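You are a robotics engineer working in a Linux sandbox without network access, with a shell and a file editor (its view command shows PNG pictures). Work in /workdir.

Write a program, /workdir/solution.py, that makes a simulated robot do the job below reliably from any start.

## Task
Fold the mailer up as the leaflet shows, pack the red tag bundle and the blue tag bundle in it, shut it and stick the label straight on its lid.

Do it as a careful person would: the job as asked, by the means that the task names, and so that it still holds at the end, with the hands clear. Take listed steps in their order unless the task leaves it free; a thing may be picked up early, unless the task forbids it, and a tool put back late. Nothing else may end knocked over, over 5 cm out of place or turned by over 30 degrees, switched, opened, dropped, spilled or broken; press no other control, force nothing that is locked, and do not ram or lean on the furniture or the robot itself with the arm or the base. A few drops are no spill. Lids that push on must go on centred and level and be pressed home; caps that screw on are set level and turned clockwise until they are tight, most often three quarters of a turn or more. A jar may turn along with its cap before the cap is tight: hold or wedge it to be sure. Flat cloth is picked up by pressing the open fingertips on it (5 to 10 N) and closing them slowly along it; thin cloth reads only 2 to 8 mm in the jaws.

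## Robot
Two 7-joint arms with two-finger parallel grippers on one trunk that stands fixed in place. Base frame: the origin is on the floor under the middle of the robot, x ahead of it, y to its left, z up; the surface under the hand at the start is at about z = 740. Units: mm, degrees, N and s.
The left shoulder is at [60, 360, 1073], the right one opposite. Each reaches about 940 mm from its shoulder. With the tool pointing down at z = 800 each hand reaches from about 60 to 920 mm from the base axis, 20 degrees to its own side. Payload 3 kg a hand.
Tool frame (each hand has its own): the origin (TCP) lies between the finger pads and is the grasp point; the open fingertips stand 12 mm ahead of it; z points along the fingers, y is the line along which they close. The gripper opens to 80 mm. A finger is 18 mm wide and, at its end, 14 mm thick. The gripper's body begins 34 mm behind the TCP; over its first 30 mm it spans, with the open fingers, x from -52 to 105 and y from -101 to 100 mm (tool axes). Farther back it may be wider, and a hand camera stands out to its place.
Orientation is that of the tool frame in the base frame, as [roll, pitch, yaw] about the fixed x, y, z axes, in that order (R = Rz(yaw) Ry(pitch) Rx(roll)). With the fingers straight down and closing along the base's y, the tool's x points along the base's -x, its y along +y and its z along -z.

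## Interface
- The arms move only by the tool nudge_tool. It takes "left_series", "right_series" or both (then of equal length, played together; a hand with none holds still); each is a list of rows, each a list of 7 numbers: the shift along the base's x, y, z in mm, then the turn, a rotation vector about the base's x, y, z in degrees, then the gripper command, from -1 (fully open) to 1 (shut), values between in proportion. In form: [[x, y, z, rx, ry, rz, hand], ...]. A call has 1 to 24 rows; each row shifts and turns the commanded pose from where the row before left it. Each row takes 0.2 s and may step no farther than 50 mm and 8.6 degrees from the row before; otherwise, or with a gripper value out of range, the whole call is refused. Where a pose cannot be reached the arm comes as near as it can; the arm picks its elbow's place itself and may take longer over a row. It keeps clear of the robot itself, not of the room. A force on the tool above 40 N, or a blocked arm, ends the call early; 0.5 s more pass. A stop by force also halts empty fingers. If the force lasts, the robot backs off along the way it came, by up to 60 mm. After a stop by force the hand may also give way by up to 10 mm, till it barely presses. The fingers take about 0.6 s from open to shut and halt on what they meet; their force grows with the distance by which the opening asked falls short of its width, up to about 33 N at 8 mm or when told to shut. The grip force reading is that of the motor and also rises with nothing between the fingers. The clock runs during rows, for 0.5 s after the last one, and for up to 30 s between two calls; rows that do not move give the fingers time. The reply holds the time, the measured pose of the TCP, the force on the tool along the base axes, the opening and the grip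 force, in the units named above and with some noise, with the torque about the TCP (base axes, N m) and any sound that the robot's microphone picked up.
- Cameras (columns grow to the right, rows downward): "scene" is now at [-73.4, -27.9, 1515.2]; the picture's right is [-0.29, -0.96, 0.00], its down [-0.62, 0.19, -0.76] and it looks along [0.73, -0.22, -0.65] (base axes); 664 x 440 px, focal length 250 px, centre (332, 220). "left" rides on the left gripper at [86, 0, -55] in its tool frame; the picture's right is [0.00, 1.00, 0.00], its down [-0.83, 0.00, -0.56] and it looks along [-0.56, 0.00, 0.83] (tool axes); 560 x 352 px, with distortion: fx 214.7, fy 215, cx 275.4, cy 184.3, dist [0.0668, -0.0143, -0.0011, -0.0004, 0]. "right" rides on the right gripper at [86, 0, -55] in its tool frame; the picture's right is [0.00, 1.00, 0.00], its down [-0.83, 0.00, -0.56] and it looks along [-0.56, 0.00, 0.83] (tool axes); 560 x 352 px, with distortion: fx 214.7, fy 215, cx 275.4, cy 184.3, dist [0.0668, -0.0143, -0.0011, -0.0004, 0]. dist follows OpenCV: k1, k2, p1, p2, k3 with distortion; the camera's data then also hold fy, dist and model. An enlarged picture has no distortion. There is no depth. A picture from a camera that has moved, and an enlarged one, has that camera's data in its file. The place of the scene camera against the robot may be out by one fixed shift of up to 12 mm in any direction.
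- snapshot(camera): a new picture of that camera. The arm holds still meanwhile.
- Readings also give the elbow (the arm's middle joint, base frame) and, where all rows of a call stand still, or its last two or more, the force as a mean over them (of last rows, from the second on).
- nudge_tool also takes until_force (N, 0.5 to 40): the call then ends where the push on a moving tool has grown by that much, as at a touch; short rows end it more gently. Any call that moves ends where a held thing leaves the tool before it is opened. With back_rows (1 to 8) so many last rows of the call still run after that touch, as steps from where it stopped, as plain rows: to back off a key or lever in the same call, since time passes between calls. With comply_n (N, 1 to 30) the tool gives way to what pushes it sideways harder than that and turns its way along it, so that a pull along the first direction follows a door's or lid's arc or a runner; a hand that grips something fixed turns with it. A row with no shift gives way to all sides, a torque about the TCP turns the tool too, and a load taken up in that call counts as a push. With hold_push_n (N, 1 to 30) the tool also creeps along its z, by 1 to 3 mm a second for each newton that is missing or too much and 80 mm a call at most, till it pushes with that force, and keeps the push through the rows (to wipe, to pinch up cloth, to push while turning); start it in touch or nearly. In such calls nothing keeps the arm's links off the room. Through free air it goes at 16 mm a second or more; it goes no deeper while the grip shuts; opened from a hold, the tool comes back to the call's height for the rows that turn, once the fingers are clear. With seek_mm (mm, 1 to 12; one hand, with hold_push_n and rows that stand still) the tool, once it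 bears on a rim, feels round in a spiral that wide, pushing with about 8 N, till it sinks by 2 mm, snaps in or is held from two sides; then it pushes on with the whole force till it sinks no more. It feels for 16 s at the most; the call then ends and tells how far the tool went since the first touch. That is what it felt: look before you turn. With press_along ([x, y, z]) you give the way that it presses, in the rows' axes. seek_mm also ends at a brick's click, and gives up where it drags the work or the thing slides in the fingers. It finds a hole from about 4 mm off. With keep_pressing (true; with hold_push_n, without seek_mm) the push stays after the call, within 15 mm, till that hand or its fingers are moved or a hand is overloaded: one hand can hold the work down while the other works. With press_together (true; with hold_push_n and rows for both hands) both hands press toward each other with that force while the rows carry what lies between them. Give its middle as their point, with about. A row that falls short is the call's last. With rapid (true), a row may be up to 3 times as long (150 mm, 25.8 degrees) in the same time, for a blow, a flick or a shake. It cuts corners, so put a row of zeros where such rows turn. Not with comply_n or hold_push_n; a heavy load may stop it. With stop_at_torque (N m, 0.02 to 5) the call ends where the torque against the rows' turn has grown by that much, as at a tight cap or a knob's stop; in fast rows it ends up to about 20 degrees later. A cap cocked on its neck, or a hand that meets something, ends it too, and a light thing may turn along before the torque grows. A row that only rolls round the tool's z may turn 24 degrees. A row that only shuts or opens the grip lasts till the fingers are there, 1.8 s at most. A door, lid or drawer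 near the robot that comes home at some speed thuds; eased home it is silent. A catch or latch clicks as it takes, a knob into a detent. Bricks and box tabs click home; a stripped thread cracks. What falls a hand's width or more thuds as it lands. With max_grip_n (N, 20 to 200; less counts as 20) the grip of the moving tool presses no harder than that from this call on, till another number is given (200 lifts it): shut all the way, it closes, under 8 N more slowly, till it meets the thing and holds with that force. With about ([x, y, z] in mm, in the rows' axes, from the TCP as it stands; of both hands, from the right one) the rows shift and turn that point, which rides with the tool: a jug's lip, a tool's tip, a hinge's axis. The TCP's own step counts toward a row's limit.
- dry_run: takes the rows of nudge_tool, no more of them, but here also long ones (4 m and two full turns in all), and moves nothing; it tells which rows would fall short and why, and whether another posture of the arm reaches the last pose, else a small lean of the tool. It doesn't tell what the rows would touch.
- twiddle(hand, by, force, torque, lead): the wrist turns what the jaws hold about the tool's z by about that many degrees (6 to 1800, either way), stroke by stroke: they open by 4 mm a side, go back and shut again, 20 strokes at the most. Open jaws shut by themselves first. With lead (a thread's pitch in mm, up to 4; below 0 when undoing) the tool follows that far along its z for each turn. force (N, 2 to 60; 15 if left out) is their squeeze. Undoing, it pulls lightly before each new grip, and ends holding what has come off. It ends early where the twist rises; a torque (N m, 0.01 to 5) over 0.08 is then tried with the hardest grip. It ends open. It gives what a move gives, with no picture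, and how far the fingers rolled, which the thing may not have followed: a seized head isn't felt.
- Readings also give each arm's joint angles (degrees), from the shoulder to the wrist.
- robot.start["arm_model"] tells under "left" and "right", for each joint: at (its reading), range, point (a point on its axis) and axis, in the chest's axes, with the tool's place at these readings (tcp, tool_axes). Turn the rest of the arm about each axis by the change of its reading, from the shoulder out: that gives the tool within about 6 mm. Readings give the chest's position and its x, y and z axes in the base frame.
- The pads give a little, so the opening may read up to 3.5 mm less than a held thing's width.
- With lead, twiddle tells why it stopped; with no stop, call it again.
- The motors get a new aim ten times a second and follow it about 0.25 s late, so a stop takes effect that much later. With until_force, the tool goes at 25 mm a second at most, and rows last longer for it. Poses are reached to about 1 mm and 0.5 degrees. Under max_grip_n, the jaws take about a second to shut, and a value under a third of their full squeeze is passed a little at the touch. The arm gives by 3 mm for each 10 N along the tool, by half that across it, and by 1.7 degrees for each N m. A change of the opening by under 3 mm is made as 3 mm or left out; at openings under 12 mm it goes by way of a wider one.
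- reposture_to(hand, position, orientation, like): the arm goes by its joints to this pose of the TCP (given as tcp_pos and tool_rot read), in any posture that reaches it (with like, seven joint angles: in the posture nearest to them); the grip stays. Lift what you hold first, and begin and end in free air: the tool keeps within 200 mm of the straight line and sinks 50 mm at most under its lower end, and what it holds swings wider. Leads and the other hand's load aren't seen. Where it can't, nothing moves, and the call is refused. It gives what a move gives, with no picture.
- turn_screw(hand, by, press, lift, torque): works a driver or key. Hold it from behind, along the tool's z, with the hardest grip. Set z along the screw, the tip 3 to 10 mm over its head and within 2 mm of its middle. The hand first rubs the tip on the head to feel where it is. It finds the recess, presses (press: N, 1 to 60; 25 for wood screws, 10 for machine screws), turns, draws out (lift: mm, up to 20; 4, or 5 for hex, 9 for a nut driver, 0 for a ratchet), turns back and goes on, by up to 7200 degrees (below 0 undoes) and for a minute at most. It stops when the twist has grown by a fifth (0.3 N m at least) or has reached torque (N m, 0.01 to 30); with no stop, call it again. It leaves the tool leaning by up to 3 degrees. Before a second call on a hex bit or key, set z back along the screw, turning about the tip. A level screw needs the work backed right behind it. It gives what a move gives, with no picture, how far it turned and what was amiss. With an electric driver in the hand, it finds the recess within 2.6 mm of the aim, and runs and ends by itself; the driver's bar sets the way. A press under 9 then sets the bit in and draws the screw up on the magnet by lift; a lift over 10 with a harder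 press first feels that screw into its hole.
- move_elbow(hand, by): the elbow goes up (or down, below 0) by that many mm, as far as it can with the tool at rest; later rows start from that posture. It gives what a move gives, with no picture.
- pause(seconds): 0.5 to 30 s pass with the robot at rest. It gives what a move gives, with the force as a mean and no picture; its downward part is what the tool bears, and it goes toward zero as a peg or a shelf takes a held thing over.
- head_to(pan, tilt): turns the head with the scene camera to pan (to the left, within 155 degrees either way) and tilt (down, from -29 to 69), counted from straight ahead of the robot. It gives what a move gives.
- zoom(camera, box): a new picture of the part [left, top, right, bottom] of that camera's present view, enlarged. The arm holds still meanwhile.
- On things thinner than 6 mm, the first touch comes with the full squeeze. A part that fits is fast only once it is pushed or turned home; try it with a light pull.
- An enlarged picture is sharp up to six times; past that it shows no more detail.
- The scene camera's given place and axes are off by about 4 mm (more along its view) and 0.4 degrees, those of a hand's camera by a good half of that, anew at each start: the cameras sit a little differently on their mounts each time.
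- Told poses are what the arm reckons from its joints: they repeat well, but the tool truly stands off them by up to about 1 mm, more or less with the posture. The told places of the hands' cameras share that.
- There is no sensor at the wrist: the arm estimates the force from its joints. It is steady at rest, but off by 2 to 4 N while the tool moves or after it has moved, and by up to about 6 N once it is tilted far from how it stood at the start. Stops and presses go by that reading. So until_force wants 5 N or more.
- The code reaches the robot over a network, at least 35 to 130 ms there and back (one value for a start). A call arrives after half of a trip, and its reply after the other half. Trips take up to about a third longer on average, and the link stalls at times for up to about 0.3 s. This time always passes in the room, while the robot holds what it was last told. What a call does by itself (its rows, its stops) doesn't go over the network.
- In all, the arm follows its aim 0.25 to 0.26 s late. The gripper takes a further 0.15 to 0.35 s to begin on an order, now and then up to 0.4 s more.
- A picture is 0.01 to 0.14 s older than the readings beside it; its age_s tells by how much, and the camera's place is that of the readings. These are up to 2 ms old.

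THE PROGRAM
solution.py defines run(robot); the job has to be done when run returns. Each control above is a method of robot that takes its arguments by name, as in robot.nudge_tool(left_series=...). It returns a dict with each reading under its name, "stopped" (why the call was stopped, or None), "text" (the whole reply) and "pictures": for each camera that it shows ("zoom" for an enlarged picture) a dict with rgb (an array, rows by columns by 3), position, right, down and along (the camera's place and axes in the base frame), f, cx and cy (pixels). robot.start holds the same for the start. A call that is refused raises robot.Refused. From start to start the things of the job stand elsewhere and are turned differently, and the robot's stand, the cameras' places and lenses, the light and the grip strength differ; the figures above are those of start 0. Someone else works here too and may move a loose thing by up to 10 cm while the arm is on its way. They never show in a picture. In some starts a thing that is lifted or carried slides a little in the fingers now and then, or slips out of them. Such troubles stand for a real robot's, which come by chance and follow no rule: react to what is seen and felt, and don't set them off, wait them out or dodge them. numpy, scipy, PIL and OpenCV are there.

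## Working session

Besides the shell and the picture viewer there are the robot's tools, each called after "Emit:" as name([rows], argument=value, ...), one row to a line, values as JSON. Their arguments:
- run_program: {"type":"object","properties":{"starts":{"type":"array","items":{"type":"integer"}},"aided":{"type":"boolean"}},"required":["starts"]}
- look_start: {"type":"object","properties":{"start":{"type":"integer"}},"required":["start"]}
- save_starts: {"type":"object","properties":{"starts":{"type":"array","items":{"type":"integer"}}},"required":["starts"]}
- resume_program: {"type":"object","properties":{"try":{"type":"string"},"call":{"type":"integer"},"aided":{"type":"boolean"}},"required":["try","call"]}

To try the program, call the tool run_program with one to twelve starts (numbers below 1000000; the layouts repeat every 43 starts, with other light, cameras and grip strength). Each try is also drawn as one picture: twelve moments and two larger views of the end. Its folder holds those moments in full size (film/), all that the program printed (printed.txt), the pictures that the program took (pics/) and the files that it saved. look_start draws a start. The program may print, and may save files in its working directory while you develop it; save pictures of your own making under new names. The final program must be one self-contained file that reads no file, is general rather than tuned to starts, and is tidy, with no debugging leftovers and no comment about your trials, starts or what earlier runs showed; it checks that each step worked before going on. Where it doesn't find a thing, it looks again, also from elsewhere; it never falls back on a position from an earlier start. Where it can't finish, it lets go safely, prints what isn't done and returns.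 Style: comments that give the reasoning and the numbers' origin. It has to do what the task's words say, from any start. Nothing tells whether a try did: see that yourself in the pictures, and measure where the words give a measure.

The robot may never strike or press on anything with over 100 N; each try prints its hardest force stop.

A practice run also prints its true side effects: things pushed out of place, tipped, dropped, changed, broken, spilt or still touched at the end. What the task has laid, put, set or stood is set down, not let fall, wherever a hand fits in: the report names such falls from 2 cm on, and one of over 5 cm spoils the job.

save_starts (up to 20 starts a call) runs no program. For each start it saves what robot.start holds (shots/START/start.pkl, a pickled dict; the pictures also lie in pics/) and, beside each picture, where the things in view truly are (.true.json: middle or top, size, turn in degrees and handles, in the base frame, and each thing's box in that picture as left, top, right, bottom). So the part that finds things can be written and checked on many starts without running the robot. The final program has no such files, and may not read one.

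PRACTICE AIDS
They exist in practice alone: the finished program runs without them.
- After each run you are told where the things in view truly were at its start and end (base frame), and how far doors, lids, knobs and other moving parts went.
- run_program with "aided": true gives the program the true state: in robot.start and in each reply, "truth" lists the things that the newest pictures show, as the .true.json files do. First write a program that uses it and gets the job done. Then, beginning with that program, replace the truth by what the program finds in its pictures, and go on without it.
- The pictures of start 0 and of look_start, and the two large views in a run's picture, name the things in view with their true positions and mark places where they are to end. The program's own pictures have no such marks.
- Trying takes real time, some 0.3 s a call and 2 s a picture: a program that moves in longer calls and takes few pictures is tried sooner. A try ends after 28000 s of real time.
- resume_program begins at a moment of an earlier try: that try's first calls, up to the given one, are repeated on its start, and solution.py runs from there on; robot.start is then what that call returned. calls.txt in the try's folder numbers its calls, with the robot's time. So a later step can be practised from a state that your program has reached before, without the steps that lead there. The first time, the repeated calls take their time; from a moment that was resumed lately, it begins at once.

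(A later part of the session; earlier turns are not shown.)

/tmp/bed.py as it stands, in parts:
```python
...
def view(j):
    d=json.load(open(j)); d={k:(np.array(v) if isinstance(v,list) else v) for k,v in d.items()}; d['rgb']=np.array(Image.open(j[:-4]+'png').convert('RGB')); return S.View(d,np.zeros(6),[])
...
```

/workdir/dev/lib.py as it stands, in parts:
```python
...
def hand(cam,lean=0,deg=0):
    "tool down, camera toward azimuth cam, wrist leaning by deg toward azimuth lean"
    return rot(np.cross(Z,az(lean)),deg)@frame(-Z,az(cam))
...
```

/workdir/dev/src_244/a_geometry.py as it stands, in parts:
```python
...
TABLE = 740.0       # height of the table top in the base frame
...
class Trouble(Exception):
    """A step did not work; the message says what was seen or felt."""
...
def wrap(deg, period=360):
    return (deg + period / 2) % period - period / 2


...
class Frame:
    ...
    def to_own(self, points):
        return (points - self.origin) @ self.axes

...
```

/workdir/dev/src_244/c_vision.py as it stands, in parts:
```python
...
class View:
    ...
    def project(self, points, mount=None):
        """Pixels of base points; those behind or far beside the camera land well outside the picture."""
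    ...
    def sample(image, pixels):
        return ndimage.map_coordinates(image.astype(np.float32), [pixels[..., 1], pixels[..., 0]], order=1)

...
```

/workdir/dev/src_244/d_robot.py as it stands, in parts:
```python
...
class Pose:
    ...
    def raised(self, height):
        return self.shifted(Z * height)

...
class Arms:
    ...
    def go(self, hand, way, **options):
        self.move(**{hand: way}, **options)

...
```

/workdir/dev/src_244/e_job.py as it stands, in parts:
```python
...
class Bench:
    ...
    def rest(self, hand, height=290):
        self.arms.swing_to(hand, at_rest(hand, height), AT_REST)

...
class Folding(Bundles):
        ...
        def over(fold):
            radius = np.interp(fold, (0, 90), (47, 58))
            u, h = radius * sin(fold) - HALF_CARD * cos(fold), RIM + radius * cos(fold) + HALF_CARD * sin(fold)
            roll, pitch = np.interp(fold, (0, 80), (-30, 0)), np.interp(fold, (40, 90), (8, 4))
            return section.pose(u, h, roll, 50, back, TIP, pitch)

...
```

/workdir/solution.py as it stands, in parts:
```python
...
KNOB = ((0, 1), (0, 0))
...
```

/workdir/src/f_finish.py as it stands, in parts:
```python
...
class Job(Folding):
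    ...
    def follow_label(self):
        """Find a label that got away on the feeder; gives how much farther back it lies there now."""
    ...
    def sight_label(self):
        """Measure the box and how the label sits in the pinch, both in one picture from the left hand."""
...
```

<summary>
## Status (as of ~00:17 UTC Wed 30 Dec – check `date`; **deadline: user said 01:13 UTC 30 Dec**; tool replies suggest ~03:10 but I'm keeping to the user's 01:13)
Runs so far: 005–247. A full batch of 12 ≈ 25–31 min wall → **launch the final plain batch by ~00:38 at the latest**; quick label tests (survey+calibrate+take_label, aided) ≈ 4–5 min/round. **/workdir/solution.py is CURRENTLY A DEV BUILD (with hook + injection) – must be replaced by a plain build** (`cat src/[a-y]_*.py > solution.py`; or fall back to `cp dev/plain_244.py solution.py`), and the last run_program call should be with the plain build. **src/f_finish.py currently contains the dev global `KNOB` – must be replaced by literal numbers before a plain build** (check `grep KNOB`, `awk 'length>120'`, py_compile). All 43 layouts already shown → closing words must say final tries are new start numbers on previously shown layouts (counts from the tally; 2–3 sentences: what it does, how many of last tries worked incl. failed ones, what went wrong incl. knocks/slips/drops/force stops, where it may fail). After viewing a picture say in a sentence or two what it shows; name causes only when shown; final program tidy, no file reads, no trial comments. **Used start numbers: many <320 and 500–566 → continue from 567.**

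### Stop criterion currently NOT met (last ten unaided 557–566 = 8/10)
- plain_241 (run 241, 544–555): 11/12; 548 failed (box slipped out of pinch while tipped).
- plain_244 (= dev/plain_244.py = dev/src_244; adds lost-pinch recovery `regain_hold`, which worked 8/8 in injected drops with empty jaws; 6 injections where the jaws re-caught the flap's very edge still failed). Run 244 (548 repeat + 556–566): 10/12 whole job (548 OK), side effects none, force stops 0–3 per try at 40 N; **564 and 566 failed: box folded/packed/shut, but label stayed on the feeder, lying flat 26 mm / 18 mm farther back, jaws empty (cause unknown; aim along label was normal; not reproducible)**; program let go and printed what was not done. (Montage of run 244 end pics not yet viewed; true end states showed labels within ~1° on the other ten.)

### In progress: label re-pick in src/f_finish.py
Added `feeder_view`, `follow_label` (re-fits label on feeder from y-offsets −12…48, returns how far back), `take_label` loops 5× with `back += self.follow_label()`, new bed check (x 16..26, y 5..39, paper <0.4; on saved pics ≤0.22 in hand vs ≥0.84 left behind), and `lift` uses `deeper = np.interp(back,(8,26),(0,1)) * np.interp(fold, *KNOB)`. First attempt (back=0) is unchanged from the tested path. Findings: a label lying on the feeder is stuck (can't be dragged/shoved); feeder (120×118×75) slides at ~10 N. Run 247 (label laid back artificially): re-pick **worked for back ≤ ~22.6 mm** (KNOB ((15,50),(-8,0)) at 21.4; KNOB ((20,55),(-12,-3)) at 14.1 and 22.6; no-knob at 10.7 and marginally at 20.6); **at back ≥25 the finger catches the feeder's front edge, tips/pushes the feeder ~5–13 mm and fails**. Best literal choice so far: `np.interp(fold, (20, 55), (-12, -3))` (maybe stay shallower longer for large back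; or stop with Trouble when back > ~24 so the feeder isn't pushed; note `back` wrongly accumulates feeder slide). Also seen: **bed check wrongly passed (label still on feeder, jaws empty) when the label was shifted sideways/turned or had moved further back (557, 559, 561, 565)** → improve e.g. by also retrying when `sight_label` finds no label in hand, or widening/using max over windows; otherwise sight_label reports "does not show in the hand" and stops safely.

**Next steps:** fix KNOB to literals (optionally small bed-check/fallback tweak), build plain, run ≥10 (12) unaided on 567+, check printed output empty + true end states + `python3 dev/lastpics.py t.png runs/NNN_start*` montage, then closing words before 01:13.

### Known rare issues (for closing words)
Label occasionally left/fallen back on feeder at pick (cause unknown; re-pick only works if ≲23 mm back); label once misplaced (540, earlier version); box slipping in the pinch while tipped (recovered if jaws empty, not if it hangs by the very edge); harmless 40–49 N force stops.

```bash
cd /workdir; grep -n KNOB src/*.py; cat src/f_finish.py
```

```text
src/f_finish.py:164:            deeper = np.interp(back, (8, 26), (0, 1)) * np.interp(fold, *KNOB)


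# ------------------------------------------------------------------ shutting and labelling

def lid_lines(lid, tuck):
    """(y, z) of the tuck flap's crease and the directions of lid and flap, with the lid `lid` degrees open."""
    along_lid, along_flap = np.array([-cos(lid), sin(lid)]), np.array([-cos(lid - tuck), sin(lid - tuck)])
    return np.array([DEPTH, RIM]) + LID * along_lid, along_lid, along_flap


def flap_pinch(box, lid, tuck, opening=0, distance=40):
    crease, _, along_flap = lid_lines(lid, tuck)
    y, z = crease + distance * along_flap
    return Section(box(20, 0), box.way(0, -1), box.way(1, 0)).pose(-y, z, 90 - lid + tuck, opening, pitch=10)


def span(box, lid, tuck, on_lid=40, opening=None, roll=None):
    """The rear fingertip on the lid, `on_lid` from the flap's crease, and the front one 25 mm down the flap."""
    crease, along_lid, along_flap = lid_lines(lid, tuck)
    rear = crease - on_lid * along_lid + HALF_CARD * along_lid[::-1] * (1, -1)
    gap = rear - (crease + 25 * along_flap + HALF_CARD * along_flap[::-1] * (1, -1))
    opening = np.hypot(*gap) if opening is None else opening
    roll = np.degrees(np.arctan2(gap[1], gap[0])) if roll is None else roll
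    return Section(box(0, 0), box.way(0, -1), box.way(1, 0)).pose(
        -rear[0], rear[1], roll, opening, -opening / 2, TIP + 9 * sin(12), pitch=12)


LABEL_PITCH = -45   # the wrist leans to the left: off the wall, and bent enough however the feeder is turned
LABEL_X = 20.5      # the leaflet shows the label this far right of the lid's middle
LID_TOP = RIM + HALF_CARD


def label_end(frame, z, fold, roll, opening=0, pitch=LABEL_PITCH, deeper=0):
    """The lower pad under the free end of a label that lies at height z and is bent up by `fold`.

    The label bends 28 mm from that end, which rests 11 mm up the pad, or so much `deeper`.
    """
    section = Section(frame(0, -14.2, z - HALF_CARD), frame.way(0, 1), frame.way(1, 0))
    return section.arc(28.3, fold, -roll, opening, -opening / 2, TIP - 11 - deeper, pitch)


def label_slope(frame, z, slope, roll, pitch=LABEL_PITCH, deeper=0):
    """The same pinch on a label that touches only with its far edge and rises from there by `slope`."""
    section = Section(frame(0, 42.5, z - HALF_CARD), frame.way(0, 1), frame.way(1, 0))
    return section.arc(85, slope, -roll, 0, 0, TIP - 11 - deeper, pitch)


def inching(start, end):
    """Openings for rows in which one pad has to stay put: the fingers may lag the arm by 0.75 s."""
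    return np.repeat(steps(start, end, 4), 4)


class Job(Folding):
    """Shutting and labelling, and the order of it all."""

    def anchor(self):
        """Hold the box down with the left fingertips on the outer edge of its left wall, clear of the lid."""
        arms = self.arms
        for _ in range(3):
            self.set_wings()
            # With less lean the two wrists meet; with more, the box creeps out from under the fingertips.
            axes = downward(self.box.way(-1, 0), self.box.way(-1, 0), 38)
            at = lambda z: Pose(self.box(-WIDTH, 0, z), axes, 76).backed(TIP)
            arms.swing_to('left', at(130).shifted(self.box.way(-40, 0)), AT_ANCHOR)
            arms.settle('left', at(68))
            if self.unmoved('right'):
                arms.go('left', [at(52)] * 2, step=3)       # presses with about 15 N
                return
            self.weigh_anchor()
        raise Trouble('the box does not stay in its place')

    def weigh_anchor(self):
        self.arms.go('left', [self.arms.aim['left'].raised(z) for z in (22, 112)])

    def crease_tuck(self):
        """Fold the tuck flap forward. The lid leans back meanwhile, which spares the wrist that much roll."""
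        arms = self.arms
        self.anchor()
        box = self.box
        arms.swing_to('right', flap_pinch(box, 90, 0, distance=110), AT_TUCK)
        arms.go('right', [flap_pinch(box, 90, 0, 60, 90), flap_pinch(box, 90, 0, 60)])
        arms.grip('right', 0)
        self.pinches('right', 'tuck flap')
        arms.go('right', [flap_pinch(box, 90 + 50 * fold / 107, fold) for fold in steps(0, 107, 7)])
        arms.wait(2)
        arms.go('right', [flap_pinch(box, np.interp(fold, (62, 107), (90, 140)), fold) for fold in steps(107, 62, 7)]
                + [flap_pinch(box, 90, 62, 30)] * 3 + [flap_pinch(box, 96, 62, 50, 85)])
        self.folds.update(lid=-14, tuck=57)
        self.weigh_anchor()
        self.rest('right')
        self.rest('left')

    def lower_lid(self):
        """Draw the lid forward, bend the tuck flap in between two fingertips, feed it behind the front wall."""
        arms, box, bent = self.arms, self.box, 120
        pull, first = lambda lid: span(box, lid, 60, 9, 80, -15), 102 - self.folds['lid']
        arms.swing_to('right', pull(114).raised(70), (18, 32, 0, 92, 16, 60, -65))
        arms.go('right', [pull(first).raised(40)] + [pull(lid) for lid in (first, *steps(first, 43, 5))])
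        arms.go('right', [span(box, 42, 45, opening=80), span(box, 42, 45)])
        arms.go('right', [span(box, np.interp(tuck, (45, bent), (42, 35)), tuck) for tuck in steps(45, bent, 6)])
        arms.go('right', [span(box, lid, bent) for lid in steps(35, 21, 2)])
        # The flap's tip is 13 mm in. The front finger swings off it while the rear one takes the lid on down.
        press = lambda lid: span(box, lid, bent, opening=np.interp(lid, (4, 12), (20, 54)),
                                 roll=np.interp(lid, (2, 15, 21), (0, -18, 12)))
        arms.go('right', [press(21)] * 2 + [press(lid) for lid in (*steps(21, 15, 1.5), *steps(15, -4, 2))])
        arms.go('right', press(0).raised(15))

    def shut(self):
        arms = self.arms
        for _ in range(3):
            self.anchor()
            jammed = True
            with contextlib.suppress(Trouble):
                self.lower_lid()
                jammed = False
            arms.go('right', [arms.aim['right'].opened(70).raised(z) for z in (0, 0, 150)])
            self.weigh_anchor()
            self.rest('left')
            arms.go('right', [self.over_flap('right', 230)] * 2)
            # A lid whose flap has missed springs far up. The last 10 degrees do not show in the outline.
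            view = arms.look('right')
            fit = max((Fit([view], MAILER, self.box, {**self.folds, 'lid': lid, 'tuck': 90}, {'lid': 15, 'tuck': 15})
                       for lid in (80, 60, 40, 20)), key=Fit.merit)
            self.box, self.folds = fit.frame, fit.folds
            if self.folds['lid'] > 72 and not jammed:
                self.folds.update(lid=90, tuck=90)
                return
        raise Trouble('the lid does not stay shut')

    def feeder_view(self):
        self.rest('right')
        # The room's wall may be 125 mm from the label, so the hand stays within the feeder's own outline.
        self.arms.go('right', [Pose(self.label(0, 0, 200) + 45 * Y, downward(-Y, Y, 15), 80)] * 2)
        view = self.arms.look('right')
        self.rest('right')
        return view

    def find_label(self):
        """Look at the label from above; if it is not there, look for it anew."""
        for _ in range(2):
            found = see_label(self.feeder_view(), self.edge)
            if found:
                self.label = found
                return
            self.seek_label()

    def follow_label(self):
        """Find a label that got away on the feeder; gives how much farther back it lies there now."""
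        view, last = self.feeder_view(), self.label
        fit = max((fit_label(view, Frame(*last(0, y)[:2], last.yaw), FEEDER_HEIGHT) for y in range(-12, 49, 12)),
                  key=lambda fit: fit.support)
        if fit.support < 20:
            self.find_label()
            return 0
        self.label = fit.frame
        return last.to_own(fit.frame.origin)[1]

    def take_label(self):
        """Lift the label's free end on the lower pad till it lies flat there, pinch it and peel the label off."""
        arms, roll, back = self.arms, 30, 0

        def lift(fold, opening):
            # A label that has fallen back stands out less, so the pad first gets under it with its very end.
            deeper = np.interp(back, (8, 26), (0, 1)) * np.interp(fold, *KNOB)
            return label_end(self.label, FEEDER_HEIGHT, fold, roll, opening, deeper=deeper)

        self.find_label()
        for _ in range(5):
            outside = lift(-15, 60).shifted(self.label.way(0, -25))
            arms.swing_to('right', outside.raised(55), arms.roomy_posture('right', outside.raised(35)))
            check = fit_label(arms.look('right'), self.label, FEEDER_HEIGHT)
            if check.support < 10 or check.frame.gap(self.label, 40) > 10:      # it has been moved meanwhile
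                self.find_label()
                continue
            arms.settle('right', outside)
            arms.go('right', [lift(fold, 60) for fold in (-15, *steps(-15, 90 - roll, 8))], step=8)
            arms.go('right', [lift(90 - roll, opening) for opening in inching(60, 0)])
            arms.go('right', [label_slope(self.label, FEEDER_HEIGHT, slope, roll) for slope in (22, 35, 50)], step=5)
            arms.go('right', [arms.aim['right'].shifted(self.label.way(0, -15, z)) for z in (25, 25)], step=10)
            view = arms.look('right')
            # Of the label's bed, only the strip beyond the fingertips shows from here.
            bed = np.array([self.label(x, y, FEEDER_HEIGHT) for x in range(16, 27, 2) for y in range(5, 40, 2)])
            if view.sample(view.paper, view.project(bed)).mean() < .4:
                return
            back += self.follow_label()
        raise Trouble('the label does not come off the feeder')

    def label_place(self):
        return Frame(*self.box(LABEL_X, DEPTH - LID / 2)[:2], self.box.yaw)

    def sight_label(self):
        """Measure the box and how the label sits in the pinch, both in one picture from the left hand."""
        arms = self.arms
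        # Its face is square to that camera, with the table behind it.
        shown = Pose((max(430, self.edge + 70), -130, TABLE + 200), downward(-X, -Y, 40), 0)
        arms.swing_to('right', shown, AT_REST)
        for aside in (30, 90):
            arms.go('left', [Pose(shown.place + (aside, 150, 130), downward(Y, Y, 15), 80)] * 2)
            # Seen as if the hand held it flat on the table, it is measured like anything that lies there.
            view = self.measure('left').views[0].carried(arms.pose('right'), label_slope(Frame(0, 0, 0), 0, 0, 90))
            fit = max((fit_label(view, Frame(-40 * sin(skew), 40 * cos(skew) - 40, skew), 0) for skew in (0, -18, 18)),
                      key=lambda fit: fit.support)
            if fit.support >= 15:
                self.rest('left')
                return fit
        raise Trouble('the label does not show in the hand')

    def bring_label(self):
        """Hold the label over its place. Gives the frame to lay it in, the most roll, and how it is held."""
        arms = self.arms
        for _ in range(3):
            # The hand makes up for what the label has slid and turned in the pinch.
            held = self.sight_label().frame
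            x, y, _ = held.to_own(Z * TABLE - Y * 42.5)
            goal = Frame(*self.label_place()(x, 0)[:2], self.box.yaw)
            pitch, deeper = LABEL_PITCH - wrap(held.yaw), y + 42.5
            roll = np.interp(pitch, (-70, -45), (48, 58))       # the low side of the hand just clears the table
            over = label_slope(goal, LID_TOP + 30, 32, roll, pitch, deeper)
            arms.swing_to('right', over.raised(45), arms.roomy_posture('right', over))
            arms.go('right', [over] * 2)
            if self.unmoved('right'):
                return goal, roll, pitch, deeper
            arms.go('right', over.raised(100))
        raise Trouble('the box does not stay in its place')

    def stick_label(self):
        """Touch the lid with the label's far edge, roll the label down on it and get the pad off the glue."""
        arms, (goal, most, pitch, deeper) = self.arms, self.bring_label()
        slope = lambda z, angle: label_slope(goal, LID_TOP + z, angle, most, pitch, deeper)

        def end(fold, roll, opening, z=0, share=1):
            return label_end(goal, LID_TOP + z, fold, roll, opening, pitch, deeper * share)

        # Until its far part lies on the lid, the label would turn on an opened pad. Bent this steeply, it gets
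        # there as soon as the back of the lower finger does, whose corner is 11 mm from the bend.
        steep = np.clip(np.degrees(np.arctan2(FINGER, 11 - deeper)), 50, 85)
        arms.settle('right', slope(15, 37))
        bends = ((38, 9), (19 + steep / 2, 5), (steep, 2), (steep, -1))
        arms.go('right', [slope(0, angle) for angle in steps(40, 20, 3)]
                + [end(fold, min(90 - fold, most), 0, z) for fold, z in bends], step=3, swing=4)
        # The glue holds on the pad about as well as on the lid. So the hand stands up until the free fingertip
        # holds the label down, and only then does the other finger draw away.
        rising = lambda t: end(steep + (28 - steep) * t, 90 - steep + (steep - 95.5) * t, 40, 0, 1 - t)
        arms.go('right', [end(steep, 90 - steep, opening, -.5) for opening in inching(0, 40)]
                + [rising(t) for t in steps(0, 1, .1)])
        holding = arms.aim['right']
        away = holding.axes[:, 1] * np.sign(holding.axes[:, 1] @ goal.way(0, -1))
        arms.go('right', [holding.shifted(away * (opening - 40) / 2).opened(opening)
                          for opening in (*steps(40, 70, 3), 70, 70)])
        arms.go('right', [arms.aim['right'].raised(z) for z in (10, 25, 55, 85)])

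    def smooth_label(self):
        """Press the label on at six places, with about 10 N each."""
        arms = self.arms
        above = lambda: self.over_flap('right', 170).shifted(self.box.way(-80, 0))
        arms.swing_to('right', above(), AT_REST)       # the elbow comes in from the wall
        arms.wait(.5)
        self.measure('right')
        place = self.label_place()
        press = lambda x, z, opening: Pose(place(x, 0, LID_TOP + z + TIP), downward(place.way(1, 0)), opening)
        for x, opening in ((-15, 50), (15, 50), (15, 0), (-15, 0)):
            arms.settle('right', press(x, 12, opening))
            arms.go('right', [press(x, -5, opening)] * 3 + [press(x, 12, opening)], step=3)
        arms.go('right', [above()] * 2)
        view, place = self.measure('right').views[0], self.label_place()
        self.rest('right')
        # The label has 10 mm to spare before it would stand out over the lid's front or back edge.
        fit = max((fit_label(view, Frame(*place(0, y)[:2], place.yaw), LID_TOP) for y in (0, -16, 16)),
                  key=lambda fit: fit.support)
        if fit.support < 20 or abs(place.to_own(fit.frame.origin)[1]) > 10 or fit.frame.gap(place, 50) > 15:
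            raise Trouble('the label does not lie straight in its place')

    def let_go(self):
        """Set down a bundle that is still held, then open both hands and lift them clear."""
        arms = self.arms
        failures = (Trouble, arms.robot.Refused)
        arms.sync(*HANDS)
        with contextlib.suppress(*failures):
            if self.holds_bundle():
                arms.feel('left', arms.aim['left'].raised(TABLE + TIP + 5 - arms.aim['left'].place[2]))
        for hand in HANDS:
            with contextlib.suppress(*failures):
                held = arms.aim[hand].opened(min(arms.opening(hand) + 20, 80))
                clear = held.backed(40)
                arms.go(hand, [held] * 4 + [clear, clear.raised(max(TABLE + 260 - clear.place[2], 0))], step=20)

    def plan(self):
        """The steps in the leaflet's order, each with the part of the job that it belongs to."""
        side = lambda hand: [(f'the {hand} wall', step, hand)
                             for step in (self.ears, self.raise_side, self.roll_side, self.lock_side)]
        front = (self.get_hold, self.front_wall, self.take_lid, self.crease_front)
        return [('finding the things', self.survey), ('making room', self.park_bundles),
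                *[('the front wall', step) for step in front],
                ('the back wall', self.back_wall), *side('right'), ('the left wall', self.change_sides), *side('left'),
                ("the lid's wings", self.wings), ('the tuck flap', self.crease_tuck),
                ('packing the bundles', self.fill), ('shutting the lid', self.shut),
                *[('the label', step) for step in (self.take_label, self.stick_label, self.smooth_label)]]


def run(robot):
    job = Job(robot)
    plan = job.plan()
    for done, (_, step, *arguments) in enumerate(plan):
        try:
            step(*arguments)
        except (Trouble, robot.Refused) as trouble:
            job.let_go()
            print(f"Stopped: {trouble}. Not done: {', '.join(dict.fromkeys(part for part, *_ in plan[done:]))}.")
            return
```

```bash
cd /workdir; cp -r src dev/src_247; python3 - <<'E'
p='src/f_finish.py'
s=open(p).read()
def rep(a,b):
    global s
    assert s.count(a)==1,a
    s=s.replace(a,b)
rep("np.interp(fold, *KNOB)","np.interp(fold, (20, 55), (-12, -3))")
rep("""            if view.sample(view.paper, view.project(bed)).mean() < .4:
                return
            back += self.follow_label()
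""","""            if view.sample(view.paper, view.project(bed)).mean() < .4 and self.sight_label():
                return
            back += self.follow_label()
            if back > 27:       # no free end is left, and the finger would only push the feeder
                break
""")
rep('''        """Measure the box and how the label sits in the pinch, both in one picture from the left hand."""
''','''        """Measure the box and how the label sits in the pinch, in one picture; tells whether it is there at all."""
''')
rep("""                self.rest('left')
                return fit
        raise Trouble('the label does not show in the hand')
""","""                self.held_label = fit.frame
                break
        self.rest('left')
        return fit.support >= 15
""")
rep("""            held = self.sight_label().frame
            x, y, _ = held.to_own(Z * TABLE - Y * 42.5)
""","""            x, y, _ = self.held_label.to_own(Z * TABLE - Y * 42.5)
""")
rep("LABEL_PITCH - wrap(held.yaw), y + 42.5","LABEL_PITCH - wrap(self.held_label.yaw), y + 42.5")
rep("""            arms.go('right', over.raised(100))
        raise""","""            arms.go('right', over.raised(100))
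            if not self.sight_label():
                raise Trouble('the label is no longer in the hand')
        raise""")
open(p,'w').write(s)
E
grep -n "self.label\b.*=\|def __init__" src/e_job.py; sed -n '/^class .*:/,/def survey/p' src/e_job.py | head -40; grep -n "def rest" -A14 src/*.py; grep -n "def seek_label" -A25 src/*.py
```

```text
13:    def __init__(self, robot):
16:        self.edge = self.leaflet = self.label = self.whole_view = None
54:        self.label = self.seek('label', lambda v: see_label(v, self.edge), view)
class Bench:
    """What is known about the table, and the ways to find out."""

    def __init__(self, robot):
        self.arms = Arms(robot)
        self.box, self.folds, self.bundles = None, {}, {}
        self.edge = self.leaflet = self.label = self.whole_view = None

    def rest(self, hand, height=290):
        self.arms.swing_to(hand, at_rest(hand, height), AT_REST)

    def overview(self):
        """The work area from the head; hands that are 460 mm up hide none of it."""
        for hand in HANDS:
            self.rest(hand, 460)
        if self.whole_view is None:
            self.arms.call('head_to', pan=0, tilt=48)
            self.whole_view = self.arms.look('scene')
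        return self.arms.zoom(self.whole_view, np.array([580, -40, TABLE]), 680)

    def hand_views(self):
        """Pictures from both hands that cover the work area between them."""
        for hand, y, camera in (('left', 330, Y), ('right', -330, -Y), ('left', 330, -X), ('right', -330, -X)):
            self.rest(hand)
            self.arms.go(hand, Pose((500, y, TABLE + 290), downward(camera), 80))
            view = self.arms.look(hand)
            self.rest(hand)
            yield view

    def seek(self, what, see, view=None):
        """The first thing that `see` finds, from the head or else from the hands."""
        found = see(view or self.overview())
        views = self.hand_views()
        while not found:
            view = next(views, None)
            if view is None:
                raise Trouble(f'the {what} is nowhere to be seen')
            found = see(view)
        return found

src/e_job.py:18:    def rest(self, hand, height=290):
src/e_job.py-19-        self.arms.swing_to(hand, at_rest(hand, height), AT_REST)
src/e_job.py-20-
src/e_job.py-21-    def overview(self):
src/e_job.py-22-        """The work area from the head; hands that are 460 mm up hide none of it."""
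src/e_job.py-23-        for hand in HANDS:
src/e_job.py-24-            self.rest(hand, 460)
src/e_job.py-25-        if self.whole_view is None:
src/e_job.py-26-            self.arms.call('head_to', pan=0, tilt=48)
src/e_job.py-27-            self.whole_view = self.arms.look('scene')
src/e_job.py-28-        return self.arms.zoom(self.whole_view, np.array([580, -40, TABLE]), 680)
src/e_job.py-29-
src/e_job.py-30-    def hand_views(self):
src/e_job.py-31-        """Pictures from both hands that cover the work area between them."""
src/e_job.py-32-        for hand, y, camera in (('left', 330, Y), ('right', -330, -Y), ('left', 330, -X), ('right', -330, -X)):
src/e_job.py:53:    def seek_label(self, view=None):
src/e_job.py-54-        self.label = self.seek('label', lambda v: see_label(v, self.edge), view)
src/e_job.py-55-
src/e_job.py-56-    def seek_bundle(self, colour, view=None):
src/e_job.py-57-        # Farther left than the left hand's resting place stand other red and blue things.
src/e_job.py-58-        self.bundles[colour] = self.seek(colour + ' bundle', lambda v: next(
src/e_job.py-59-            (frame for frame in see_bundles(v, colour, self.edge) if frame.y < 560), None), view)
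src/e_job.py-60-
src/e_job.py-61-    def survey(self):
src/e_job.py-62-        view = self.overview()
src/e_job.py-63-        self.edge = self.seek("table's edge", see_edge, view)
src/e_job.py-64-        self.leaflet = see_leaflet(view, self.edge)
src/e_job.py-65-        self.seek_blank(view)
src/e_job.py-66-        self.seek_label(view)
src/e_job.py-67-        for colour in ('red', 'blue'):
src/e_job.py-68-            self.seek_bundle(colour, view)
src/e_job.py-69-        # The head's camera may be out by 20 mm, a hand's by a quarter of that.
src/e_job.py-70-        rough = self.edge
src/e_job.py-71-        self.edge = next((x for x in map(see_edge, self.hand_views()) if x and abs(x - rough) < 45), None)
src/e_job.py-72-        if self.edge is None:
src/e_job.py-73-            raise Trouble("the hands' cameras do not find the table's edge where the head's does")
src/e_job.py-74-
src/e_job.py-75-    def calibrate(self):
src/e_job.py-76-        """Find how each hand's camera sits, from the flat blank seen with the hand turned two ways.
src/e_job.py-77-
src/e_job.py-78-        Tells whether the blank lay still meanwhile.
```

```bash
cd /workdir; sed -i 's/if back > 27: /if back > 24: /' src/f_finish.py; sed -i 's/self.edge = self.leaflet = self.label = self.whole_view = None/self.edge = self.leaflet = self.label = self.held_label = self.whole_view = None/' src/e_job.py; cat src/[a-y]_*.py > solution.py; python3 -m py_compile solution.py && echo ok; grep -n "KNOB\|truth\|open(" solution.py; awk 'length>120' solution.py; python3 -m pyflakes solution.py 2>/dev/null; diff dev/plain_244.py solution.py; cp solution.py dev/plain_248.py
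```

```text
ok
742c742
<         self.edge = self.leaflet = self.label = self.whole_view = None
---
>         self.edge = self.leaflet = self.label = self.held_label = self.whole_view = None
1736a1737,1744
>     def feeder_view(self):
>         self.rest('right')
>         # The room's wall may be 125 mm from the label, so the hand stays within the feeder's own outline.
>         self.arms.go('right', [Pose(self.label(0, 0, 200) + 45 * Y, downward(-Y, Y, 15), 80)] * 2)
>         view = self.arms.look('right')
>         self.rest('right')
>         return view
> 
1740,1744c1748
<             self.rest('right')
<             # The room's wall may be 125 mm from the label, so the hand stays within the feeder's own outline.
<             self.arms.go('right', [Pose(self.label(0, 0, 200) + 45 * Y, downward(-Y, Y, 15), 80)] * 2)
<             found = see_label(self.arms.look('right'), self.edge)
<             self.rest('right')
---
>             found = see_label(self.feeder_view(), self.edge)
1749a1754,1764
>     def follow_label(self):
>         """Find a label that got away on the feeder; gives how much farther back it lies there now."""
>         view, last = self.feeder_view(), self.label
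>         fit = max((fit_label(view, Frame(*last(0, y)[:2], last.yaw), FEEDER_HEIGHT) for y in range(-12, 49, 12)),
>                   key=lambda fit: fit.support)
>         if fit.support < 20:
>             self.find_label()
>             return 0
>         self.label = fit.frame
>         return last.to_own(fit.frame.origin)[1]
> 
1752,1755c1767,1775
<         arms, roll = self.arms, 30
<         lift = lambda fold, opening: label_end(self.label, FEEDER_HEIGHT, fold, roll, opening)
<         for _ in range(4):
<             self.find_label()
---
>         arms, roll, back = self.arms, 30, 0
> 
>         def lift(fold, opening):
>             # A label that has fallen back stands out less, so the pad first gets under it with its very end.
>             deeper = np.interp(back, (8, 26), (0, 1)) * np.interp(fold, (20, 55), (-12, -3))
>             return label_end(self.label, FEEDER_HEIGHT, fold, roll, opening, deeper=deeper)
> 
>         self.find_label()
>         for _ in range(5):
1759a1780
>                 self.find_label()
1767,1768c1788,1790
<             bed = np.array([self.label(x, y, FEEDER_HEIGHT) for x in range(-20, 21, 5) for y in range(10, 36, 5)])
<             if view.sample(view.paper, view.project(bed)).mean() < .4:
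---
>             # Of the label's bed, only the strip beyond the fingertips shows from here.
>             bed = np.array([self.label(x, y, FEEDER_HEIGHT) for x in range(16, 27, 2) for y in range(5, 40, 2)])
>             if view.sample(view.paper, view.project(bed)).mean() < .4 and self.sight_label():
1769a1792,1794
>             back += self.follow_label()
>             if back > 24:       # no free end is left, and the finger would only push the feeder
>                 break
1776c1801
<         """Measure the box and how the label sits in the pinch, both in one picture from the left hand."""
---
>         """Measure the box and how the label sits in the pinch, in one picture; tells whether it is there at all."""
1788,1790c1813,1816
<                 self.rest('left')
<                 return fit
<         raise Trouble('the label does not show in the hand')
---
>                 self.held_label = fit.frame
>                 break
>         self.rest('left')
>         return fit.support >= 15
1797,1798c1823
<             held = self.sight_label().frame
<             x, y, _ = held.to_own(Z * TABLE - Y * 42.5)
---
>             x, y, _ = self.held_label.to_own(Z * TABLE - Y * 42.5)
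1800c1825
<             pitch, deeper = LABEL_PITCH - wrap(held.yaw), y + 42.5
---
>             pitch, deeper = LABEL_PITCH - wrap(self.held_label.yaw), y + 42.5
1807a1833,1834
>             if not self.sight_label():
>                 raise Trouble('the label is no longer in the hand')
```

Emit:
run_program(starts=[567,568,569,570,571,572,573,574,575,576,577,578], aided=false)

```text
start 567: the program ran to its end; ended at 756 s after 367 calls; force stops 1, the hardest at 40 N; side effects: none; picture: runs/248_start567/film.png
truly, at the start (base frame, mm): mailer middle [511.0, -70.0, 741.0], turned -59.0 degrees; red tag bundle middle [380.0, 292.0, 748.0], turned 126.0 degrees; mailer inside top [514.0, -67.0, 743.0], turned -59.0 degrees; blue tag bundle middle [572.0, 160.0, 748.0], turned -167.0 degrees; label middle [498.0, -342.0, 815.0], turned -102.0 degrees; label feeder middle [538.0, -350.0, 777.0], turned -102.0 degrees; mailer right front ear middle [497.0, -204.0, 741.0], turned to -0.0 degrees (shut 90.0, open 0.0); mailer right inner wall middle [603.0, -224.0, 741.0], turned to 0.0 degrees (shut 90.0, open 0.0); mailer right wall top middle [587.0, -197.0, 741.0], turned to 0.0 degrees (shut 90.0, open 0.0); mailer right outer wall middle [571.0, -170.0, 741.0], turned to -0.0 degrees (shut 90.0, open 0.0); mailer left lid wing middle [601.0, 99.0, 741.0], turned to 0.0 degrees (shut 90.0, open 0.0); mailer left back ear middle [525.0, 65.0, 741.0], turned to 0.0 degrees (shut 90.0, open 0.0); mailer front wall middle [440.0, -112.0, 741.0], turned to 0.0 degrees (shut 90.0, open 0.0); mailer right back ear middle [636.0, -121.0, 741.0], turned to 0.0 degrees (shut 90.0, open 0.0); mailer left inner wall middle [418.0, 85.0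, 741.0], turned to 0.0 degrees (shut 90.0, open 0.0); mailer left wall top middle [434.0, 58.0, 741.0], turned to 0.0 degrees (shut 90.0, open 0.0)
truly, at the end (base frame, mm): mailer middle [561.0, -61.0, 741.0], turned -111.0 degrees; red tag bundle middle [555.0, -90.0, 751.0], turned 158.0 degrees; mailer inside top [565.0, -63.0, 743.0], turned -111.0 degrees; blue tag bundle middle [578.0, -34.0, 751.0], turned 158.0 degrees; label middle [555.0, -80.0, 799.0], turned -111.0 degrees; label feeder middle [538.0, -350.0, 777.0], turned -102.0 degrees; head plate middle [490.0, 497.0, 758.0], turned 0.0 degrees; plate rest middle [490.0, 536.0, 746.0], turned -90.0 degrees; stripper plate middle [490.0, 575.0, 756.0], turned 0.0 degrees; mailer right wall top middle [530.0, -141.0, 799.0], turned to 89.5 degrees (shut 90.0, open 0.0); punch block middle [525.0, 670.0, 762.0], turned -90.0 degrees; mailer right outer wall middle [529.0, -144.0, 770.0], turned to 89.5 degrees (shut 90.0, open 0.0); mailer right back ear middle [558.0, -151.0, 768.0], turned to 89.5 degrees (shut 90.0, open 0.0); mailer right lid wing middle [534.0, -133.0, 775.0], turned to 88.9 degrees (shut 90.0, open 0.0); mailer right inner wall middle [532.0, -137.0, 771.0], turned to 89.8 degrees (shut 90.0, open 0.0); mailer right front ear middle [502.0, -129.0, 769.0], turned to 89.5 degrees (shut 90.0, open 0.0)
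truly, parts that move: mailer right front ear turns from 90 (shut) to 0 (open) degrees: -0 at the start, -66.9 to 144.4 on the way, 89.5 at the end; mailer right inner wall turns from 90 (shut) to 0 (open) degrees: 0 at the start, -1.9 to 101.8 on the way, 89.8 at the end; mailer right wall top turns from 90 (shut) to 0 (open) degrees: 0 at the start, -2.3 to 94.3 on the way, 89.5 at the end; mailer right outer wall turns from 90 (shut) to 0 (open) degrees: -0 at the start, -5.5 to 90.4 on the way, 89.5 at the end; mailer left lid wing turns from 90 (shut) to 0 (open) degrees: 0 at the start, -1.3 to 159.9 on the way, 90 at the end; mailer left back ear turns from 90 (shut) to 0 (open) degrees: 0 at the start, -1.2 to 139.9 on the way, 89.5 at the end; mailer front wall turns from 90 (shut) to 0 (open) degrees: 0 at the start, 0 to 159.8 on the way, 89.4 at the end; mailer right back ear turns from 90 (shut) to 0 (open) degrees: 0 at the start, -6.7 to 137.3 on the way, 89.5 at the end

start 568: the program ran to its end; ended at 735 s after 353 calls; force stops 2, the hardest at 40 N; side effects: none; picture: runs/248_start568/film.png
truly, at the start (base frame, mm): mailer middle [561.0, -146.0, 741.0], turned -88.0 degrees; red tag bundle middle [630.0, 182.0, 748.0], turned -117.0 degrees; mailer inside top [565.0, -145.0, 743.0], turned -88.0 degrees; blue tag bundle middle [755.0, 133.0, 748.0], turned -159.0 degrees; label middle [728.0, -439.0, 815.0], turned -119.0 degrees; mailer right front ear middle [483.0, -257.0, 741.0], turned to -0.0 degrees (shut 90.0, open 0.0); mailer right wall top middle [566.0, -294.0, 741.0], turned to 0.0 degrees (shut 90.0, open 0.0); mailer right outer wall middle [565.0, -263.0, 741.0], turned to -0.0 degrees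 (shut 90.0, open 0.0); mailer right inner wall middle [567.0, -326.0, 741.0], turned to 0.0 degrees (shut 90.0, open 0.0); mailer front wall middle [479.0, -148.0, 741.0], turned to 0.0 degrees (shut 90.0, open 0.0); mailer right back ear middle [646.0, -252.0, 741.0], turned to 0.0 degrees (shut 90.0, open 0.0); mailer back wall middle [644.0, -143.0, 741.0], turned to -0.0 degrees (shut 90.0, open 0.0); head plate middle [640.0, 397.0, 758.0], turned 0.0 degrees; mailer left inner wall middle [555.0, 34.0, 741.0], turned to 0.0 degrees (shut 90.0, open 0.0); mailer right lid wing middle [728.0, -238.0, 741.0], turned to 0.0 degrees (shut 90.0, open 0.0); mailer left front ear middle [476.0, -40.0, 741.0], turned to -0.0 degrees (shut 90.0, open 0.0)
truly, at the end (base frame, mm): mailer middle [612.0, -63.0, 741.0], turned -113.0 degrees; red tag bundle middle [603.0, -94.0, 751.0], turned -24.0 degrees; mailer inside top [616.0, -65.0, 743.0], turned -113.0 degrees; blue tag bundle middle [628.0, -38.0, 751.0], turned 158.0 degrees; label middle [603.0, -82.0, 798.0], turned -114.0 degrees; hole punch middle [585.0, 570.0, 770.0], turned -90.0 degrees; hole punch middle [630.0, 570.0, 770.0], turned -90.0 degrees; stripper plate middle [640.0, 475.0, 756.0], turned 0.0 degrees; head plate middle [640.0, 397.0, 758.0], turned 0.0 degrees; plate rest middle [640.0, 436.0, 746.0], turned -90.0 degrees; hole punch middle [675.0, 570.0, 770.0], turned -90.0 degrees; mailer right wall top middle [578.0, -142.0, 799.0], turned to 90.2 degrees (shut 90.0, open 0.0); punch block middle [675.0, 570.0, 762.0], turned -90.0 degrees; stop pin middle [720.0, 570.0, 788.0], turned -90.0 degrees; mailer right outer wall middle [577.0, -145.0, 770.0], turned to 89.5 degrees (shut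 90.0, open 0.0); mailer right front ear middle [550.0, -129.0, 769.0], turned to 89.5 degrees (shut 90.0, open 0.0)
truly, parts that move: mailer right front ear turns from 90 (shut) to 0 (open) degrees: -0 at the start, -70 to 146.9 on the way, 89.5 at the end; mailer right wall top turns from 90 (shut) to 0 (open) degrees: 0 at the start, -1.8 to 98.7 on the way, 90.2 at the end; mailer right outer wall turns from 90 (shut) to 0 (open) degrees: -0 at the start, -4.5 to 90.4 on the way, 89.5 at the end; mailer right inner wall turns from 90 (shut) to 0 (open) degrees: 0 at the start, -1.4 to 111.6 on the way, 89.1 at the end; mailer front wall turns from 90 (shut) to 0 (open) degrees: 0 at the start, 0 to 160.4 on the way, 89.4 at the end; mailer right back ear turns from 90 (shut) to 0 (open) degrees: 0 at the start, -7.9 to 140.9 on the way, 89.5 at the end; mailer back wall turns from 90 (shut) to 0 (open) degrees: -0 at the start, -0 to 91.3 on the way, 91 at the end; mailer left inner wall turns from 90 (shut) to 0 (open) degrees: 0 at the start, -1.6 to 99.8 on the way, 89 at the end

start 569: the program ran to its end; ended at 735 s after 353 calls; force stops 1, the hardest at 40 N; side effects: none; picture: runs/248_start569/film.png
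truly, at the start (base frame, mm): mailer middle [591.0, -193.0, 741.0], turned -83.0 degrees; red tag bundle middle [522.0, 95.0, 748.0], turned -54.0 degrees; mailer inside top [595.0, -193.0, 743.0], turned -83.0 degrees; blue tag bundle middle [682.0, 113.0, 748.0], turned -79.0 degrees; label middle [638.0, -460.0, 815.0], turned -109.0 degrees; mailer left inner wall middle [569.0, -14.0, 741.0], turned to 0.0 degrees (shut 90.0, open 0.0); mailer left wall top middle [573.0, -45.0, 741.0], turned to 0.0 degrees (shut 90.0, open 0.0); mailer left front ear middle [497.0, -95.0, 741.0], turned to -0.0 degrees (shut 90.0, open 0.0); mailer right front ear middle [523.0, -311.0, 741.0], turned to -0.0 degrees (shut 90.0, open 0.0); mailer left outer wall middle [577.0, -77.0, 741.0], turned to -0.0 degrees (shut 90.0, open 0.0); mailer front wall middle [509.0, -203.0, 741.0], turned to 0.0 degrees (shut 90.0, open 0.0); mailer right outer wall middle [605.0, -309.0, 741.0], turned to -0.0 degrees (shut 90.0, open 0.0); mailer right wall top middle [609.0, -341.0, 741.0], turned to 0.0 degrees (shut 90.0, open 0.0); mailer left back ear middle [659.0, -76.0, 741.0], turned to 0.0 degrees (shut 90.0, open 0.0); mailer right inner wall middle [612.0, -372.0, 741.0], turned to 0.0 degrees (shut 90.0, open 0.0); mailer right back ear middle [684.0, -291.0, 741.0], turned to 0.0 degrees (shut 90.0, open 0.0)
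truly, at the end (base frame, mm): mailer middle [602.0, -57.0, 741.0], turned -110.0 degrees; red tag bundle middle [593.0, -88.0, 751.0], turned -21.0 degrees; mailer inside top [605.0, -58.0, 743.0], turned -110.0 degrees; blue tag bundle middle [616.0, -30.0, 751.0], turned -21.0 degrees; label middle [597.0, -77.0, 799.0], turned -108.0 degrees; hole punch middle [585.0, 570.0, 770.0], turned -90.0 degrees; hole punch middle [630.0, 570.0, 770.0], turned -90.0 degrees; stripper plate middle [640.0, 475.0, 756.0], turned 0.0 degrees; head plate middle [640.0, 397.0, 758.0], turned 0.0 degrees; plate rest middle [640.0, 436.0, 746.0], turned -90.0 degrees; hole punch middle [675.0, 570.0, 770.0], turned -90.0 degrees; label feeder middle [677.0, -473.0, 777.0], turned -109.0 degrees; mailer right wall top middle [573.0, -137.0, 799.0], turned to 88.8 degrees (shut 90.0, open 0.0); punch block middle [675.0, 570.0, 762.0], turned -90.0 degrees; stop pin middle [720.0, 570.0, 788.0], turned -90.0 degrees; mailer right outer wall middle [571.0, -140.0, 770.0], turned to 89.5 degrees (shut 90.0, open 0.0)
truly, parts that move: mailer left inner wall turns from 90 (shut) to 0 (open) degrees: 0 at the start, -2.1 to 99.1 on the way, 90.2 at the end; mailer left wall top turns from 90 (shut) to 0 (open) degrees: 0 at the start, -2.5 to 99.3 on the way, 89.1 at the end; mailer left front ear turns from 90 (shut) to 0 (open) degrees: -0 at the start, -58.7 to 154.4 on the way, 89.5 at the end; mailer right front ear turns from 90 (shut) to 0 (open) degrees: -0 at the start, -58.7 to 147.8 on the way, 89.5 at the end; mailer left outer wall turns from 90 (shut) to 0 (open) degrees: -0 at the start, -5.6 to 90.5 on the way, 89.5 at the end; mailer front wall turns from 90 (shut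) to 0 (open) degrees: 0 at the start, 0 to 157.4 on the way, 89.3 at the end; mailer right outer wall turns from 90 (shut) to 0 (open) degrees: -0 at the start, -6.2 to 90.4 on the way, 89.5 at the end; mailer right wall top turns from 90 (shut) to 0 (open) degrees: 0 at the start, -2.9 to 97.5 on the way, 88.8 at the end

start 570: the program ran to its end; ended at 772 s after 376 calls; force stops 0; side effects: none; picture: runs/248_start570/film.png
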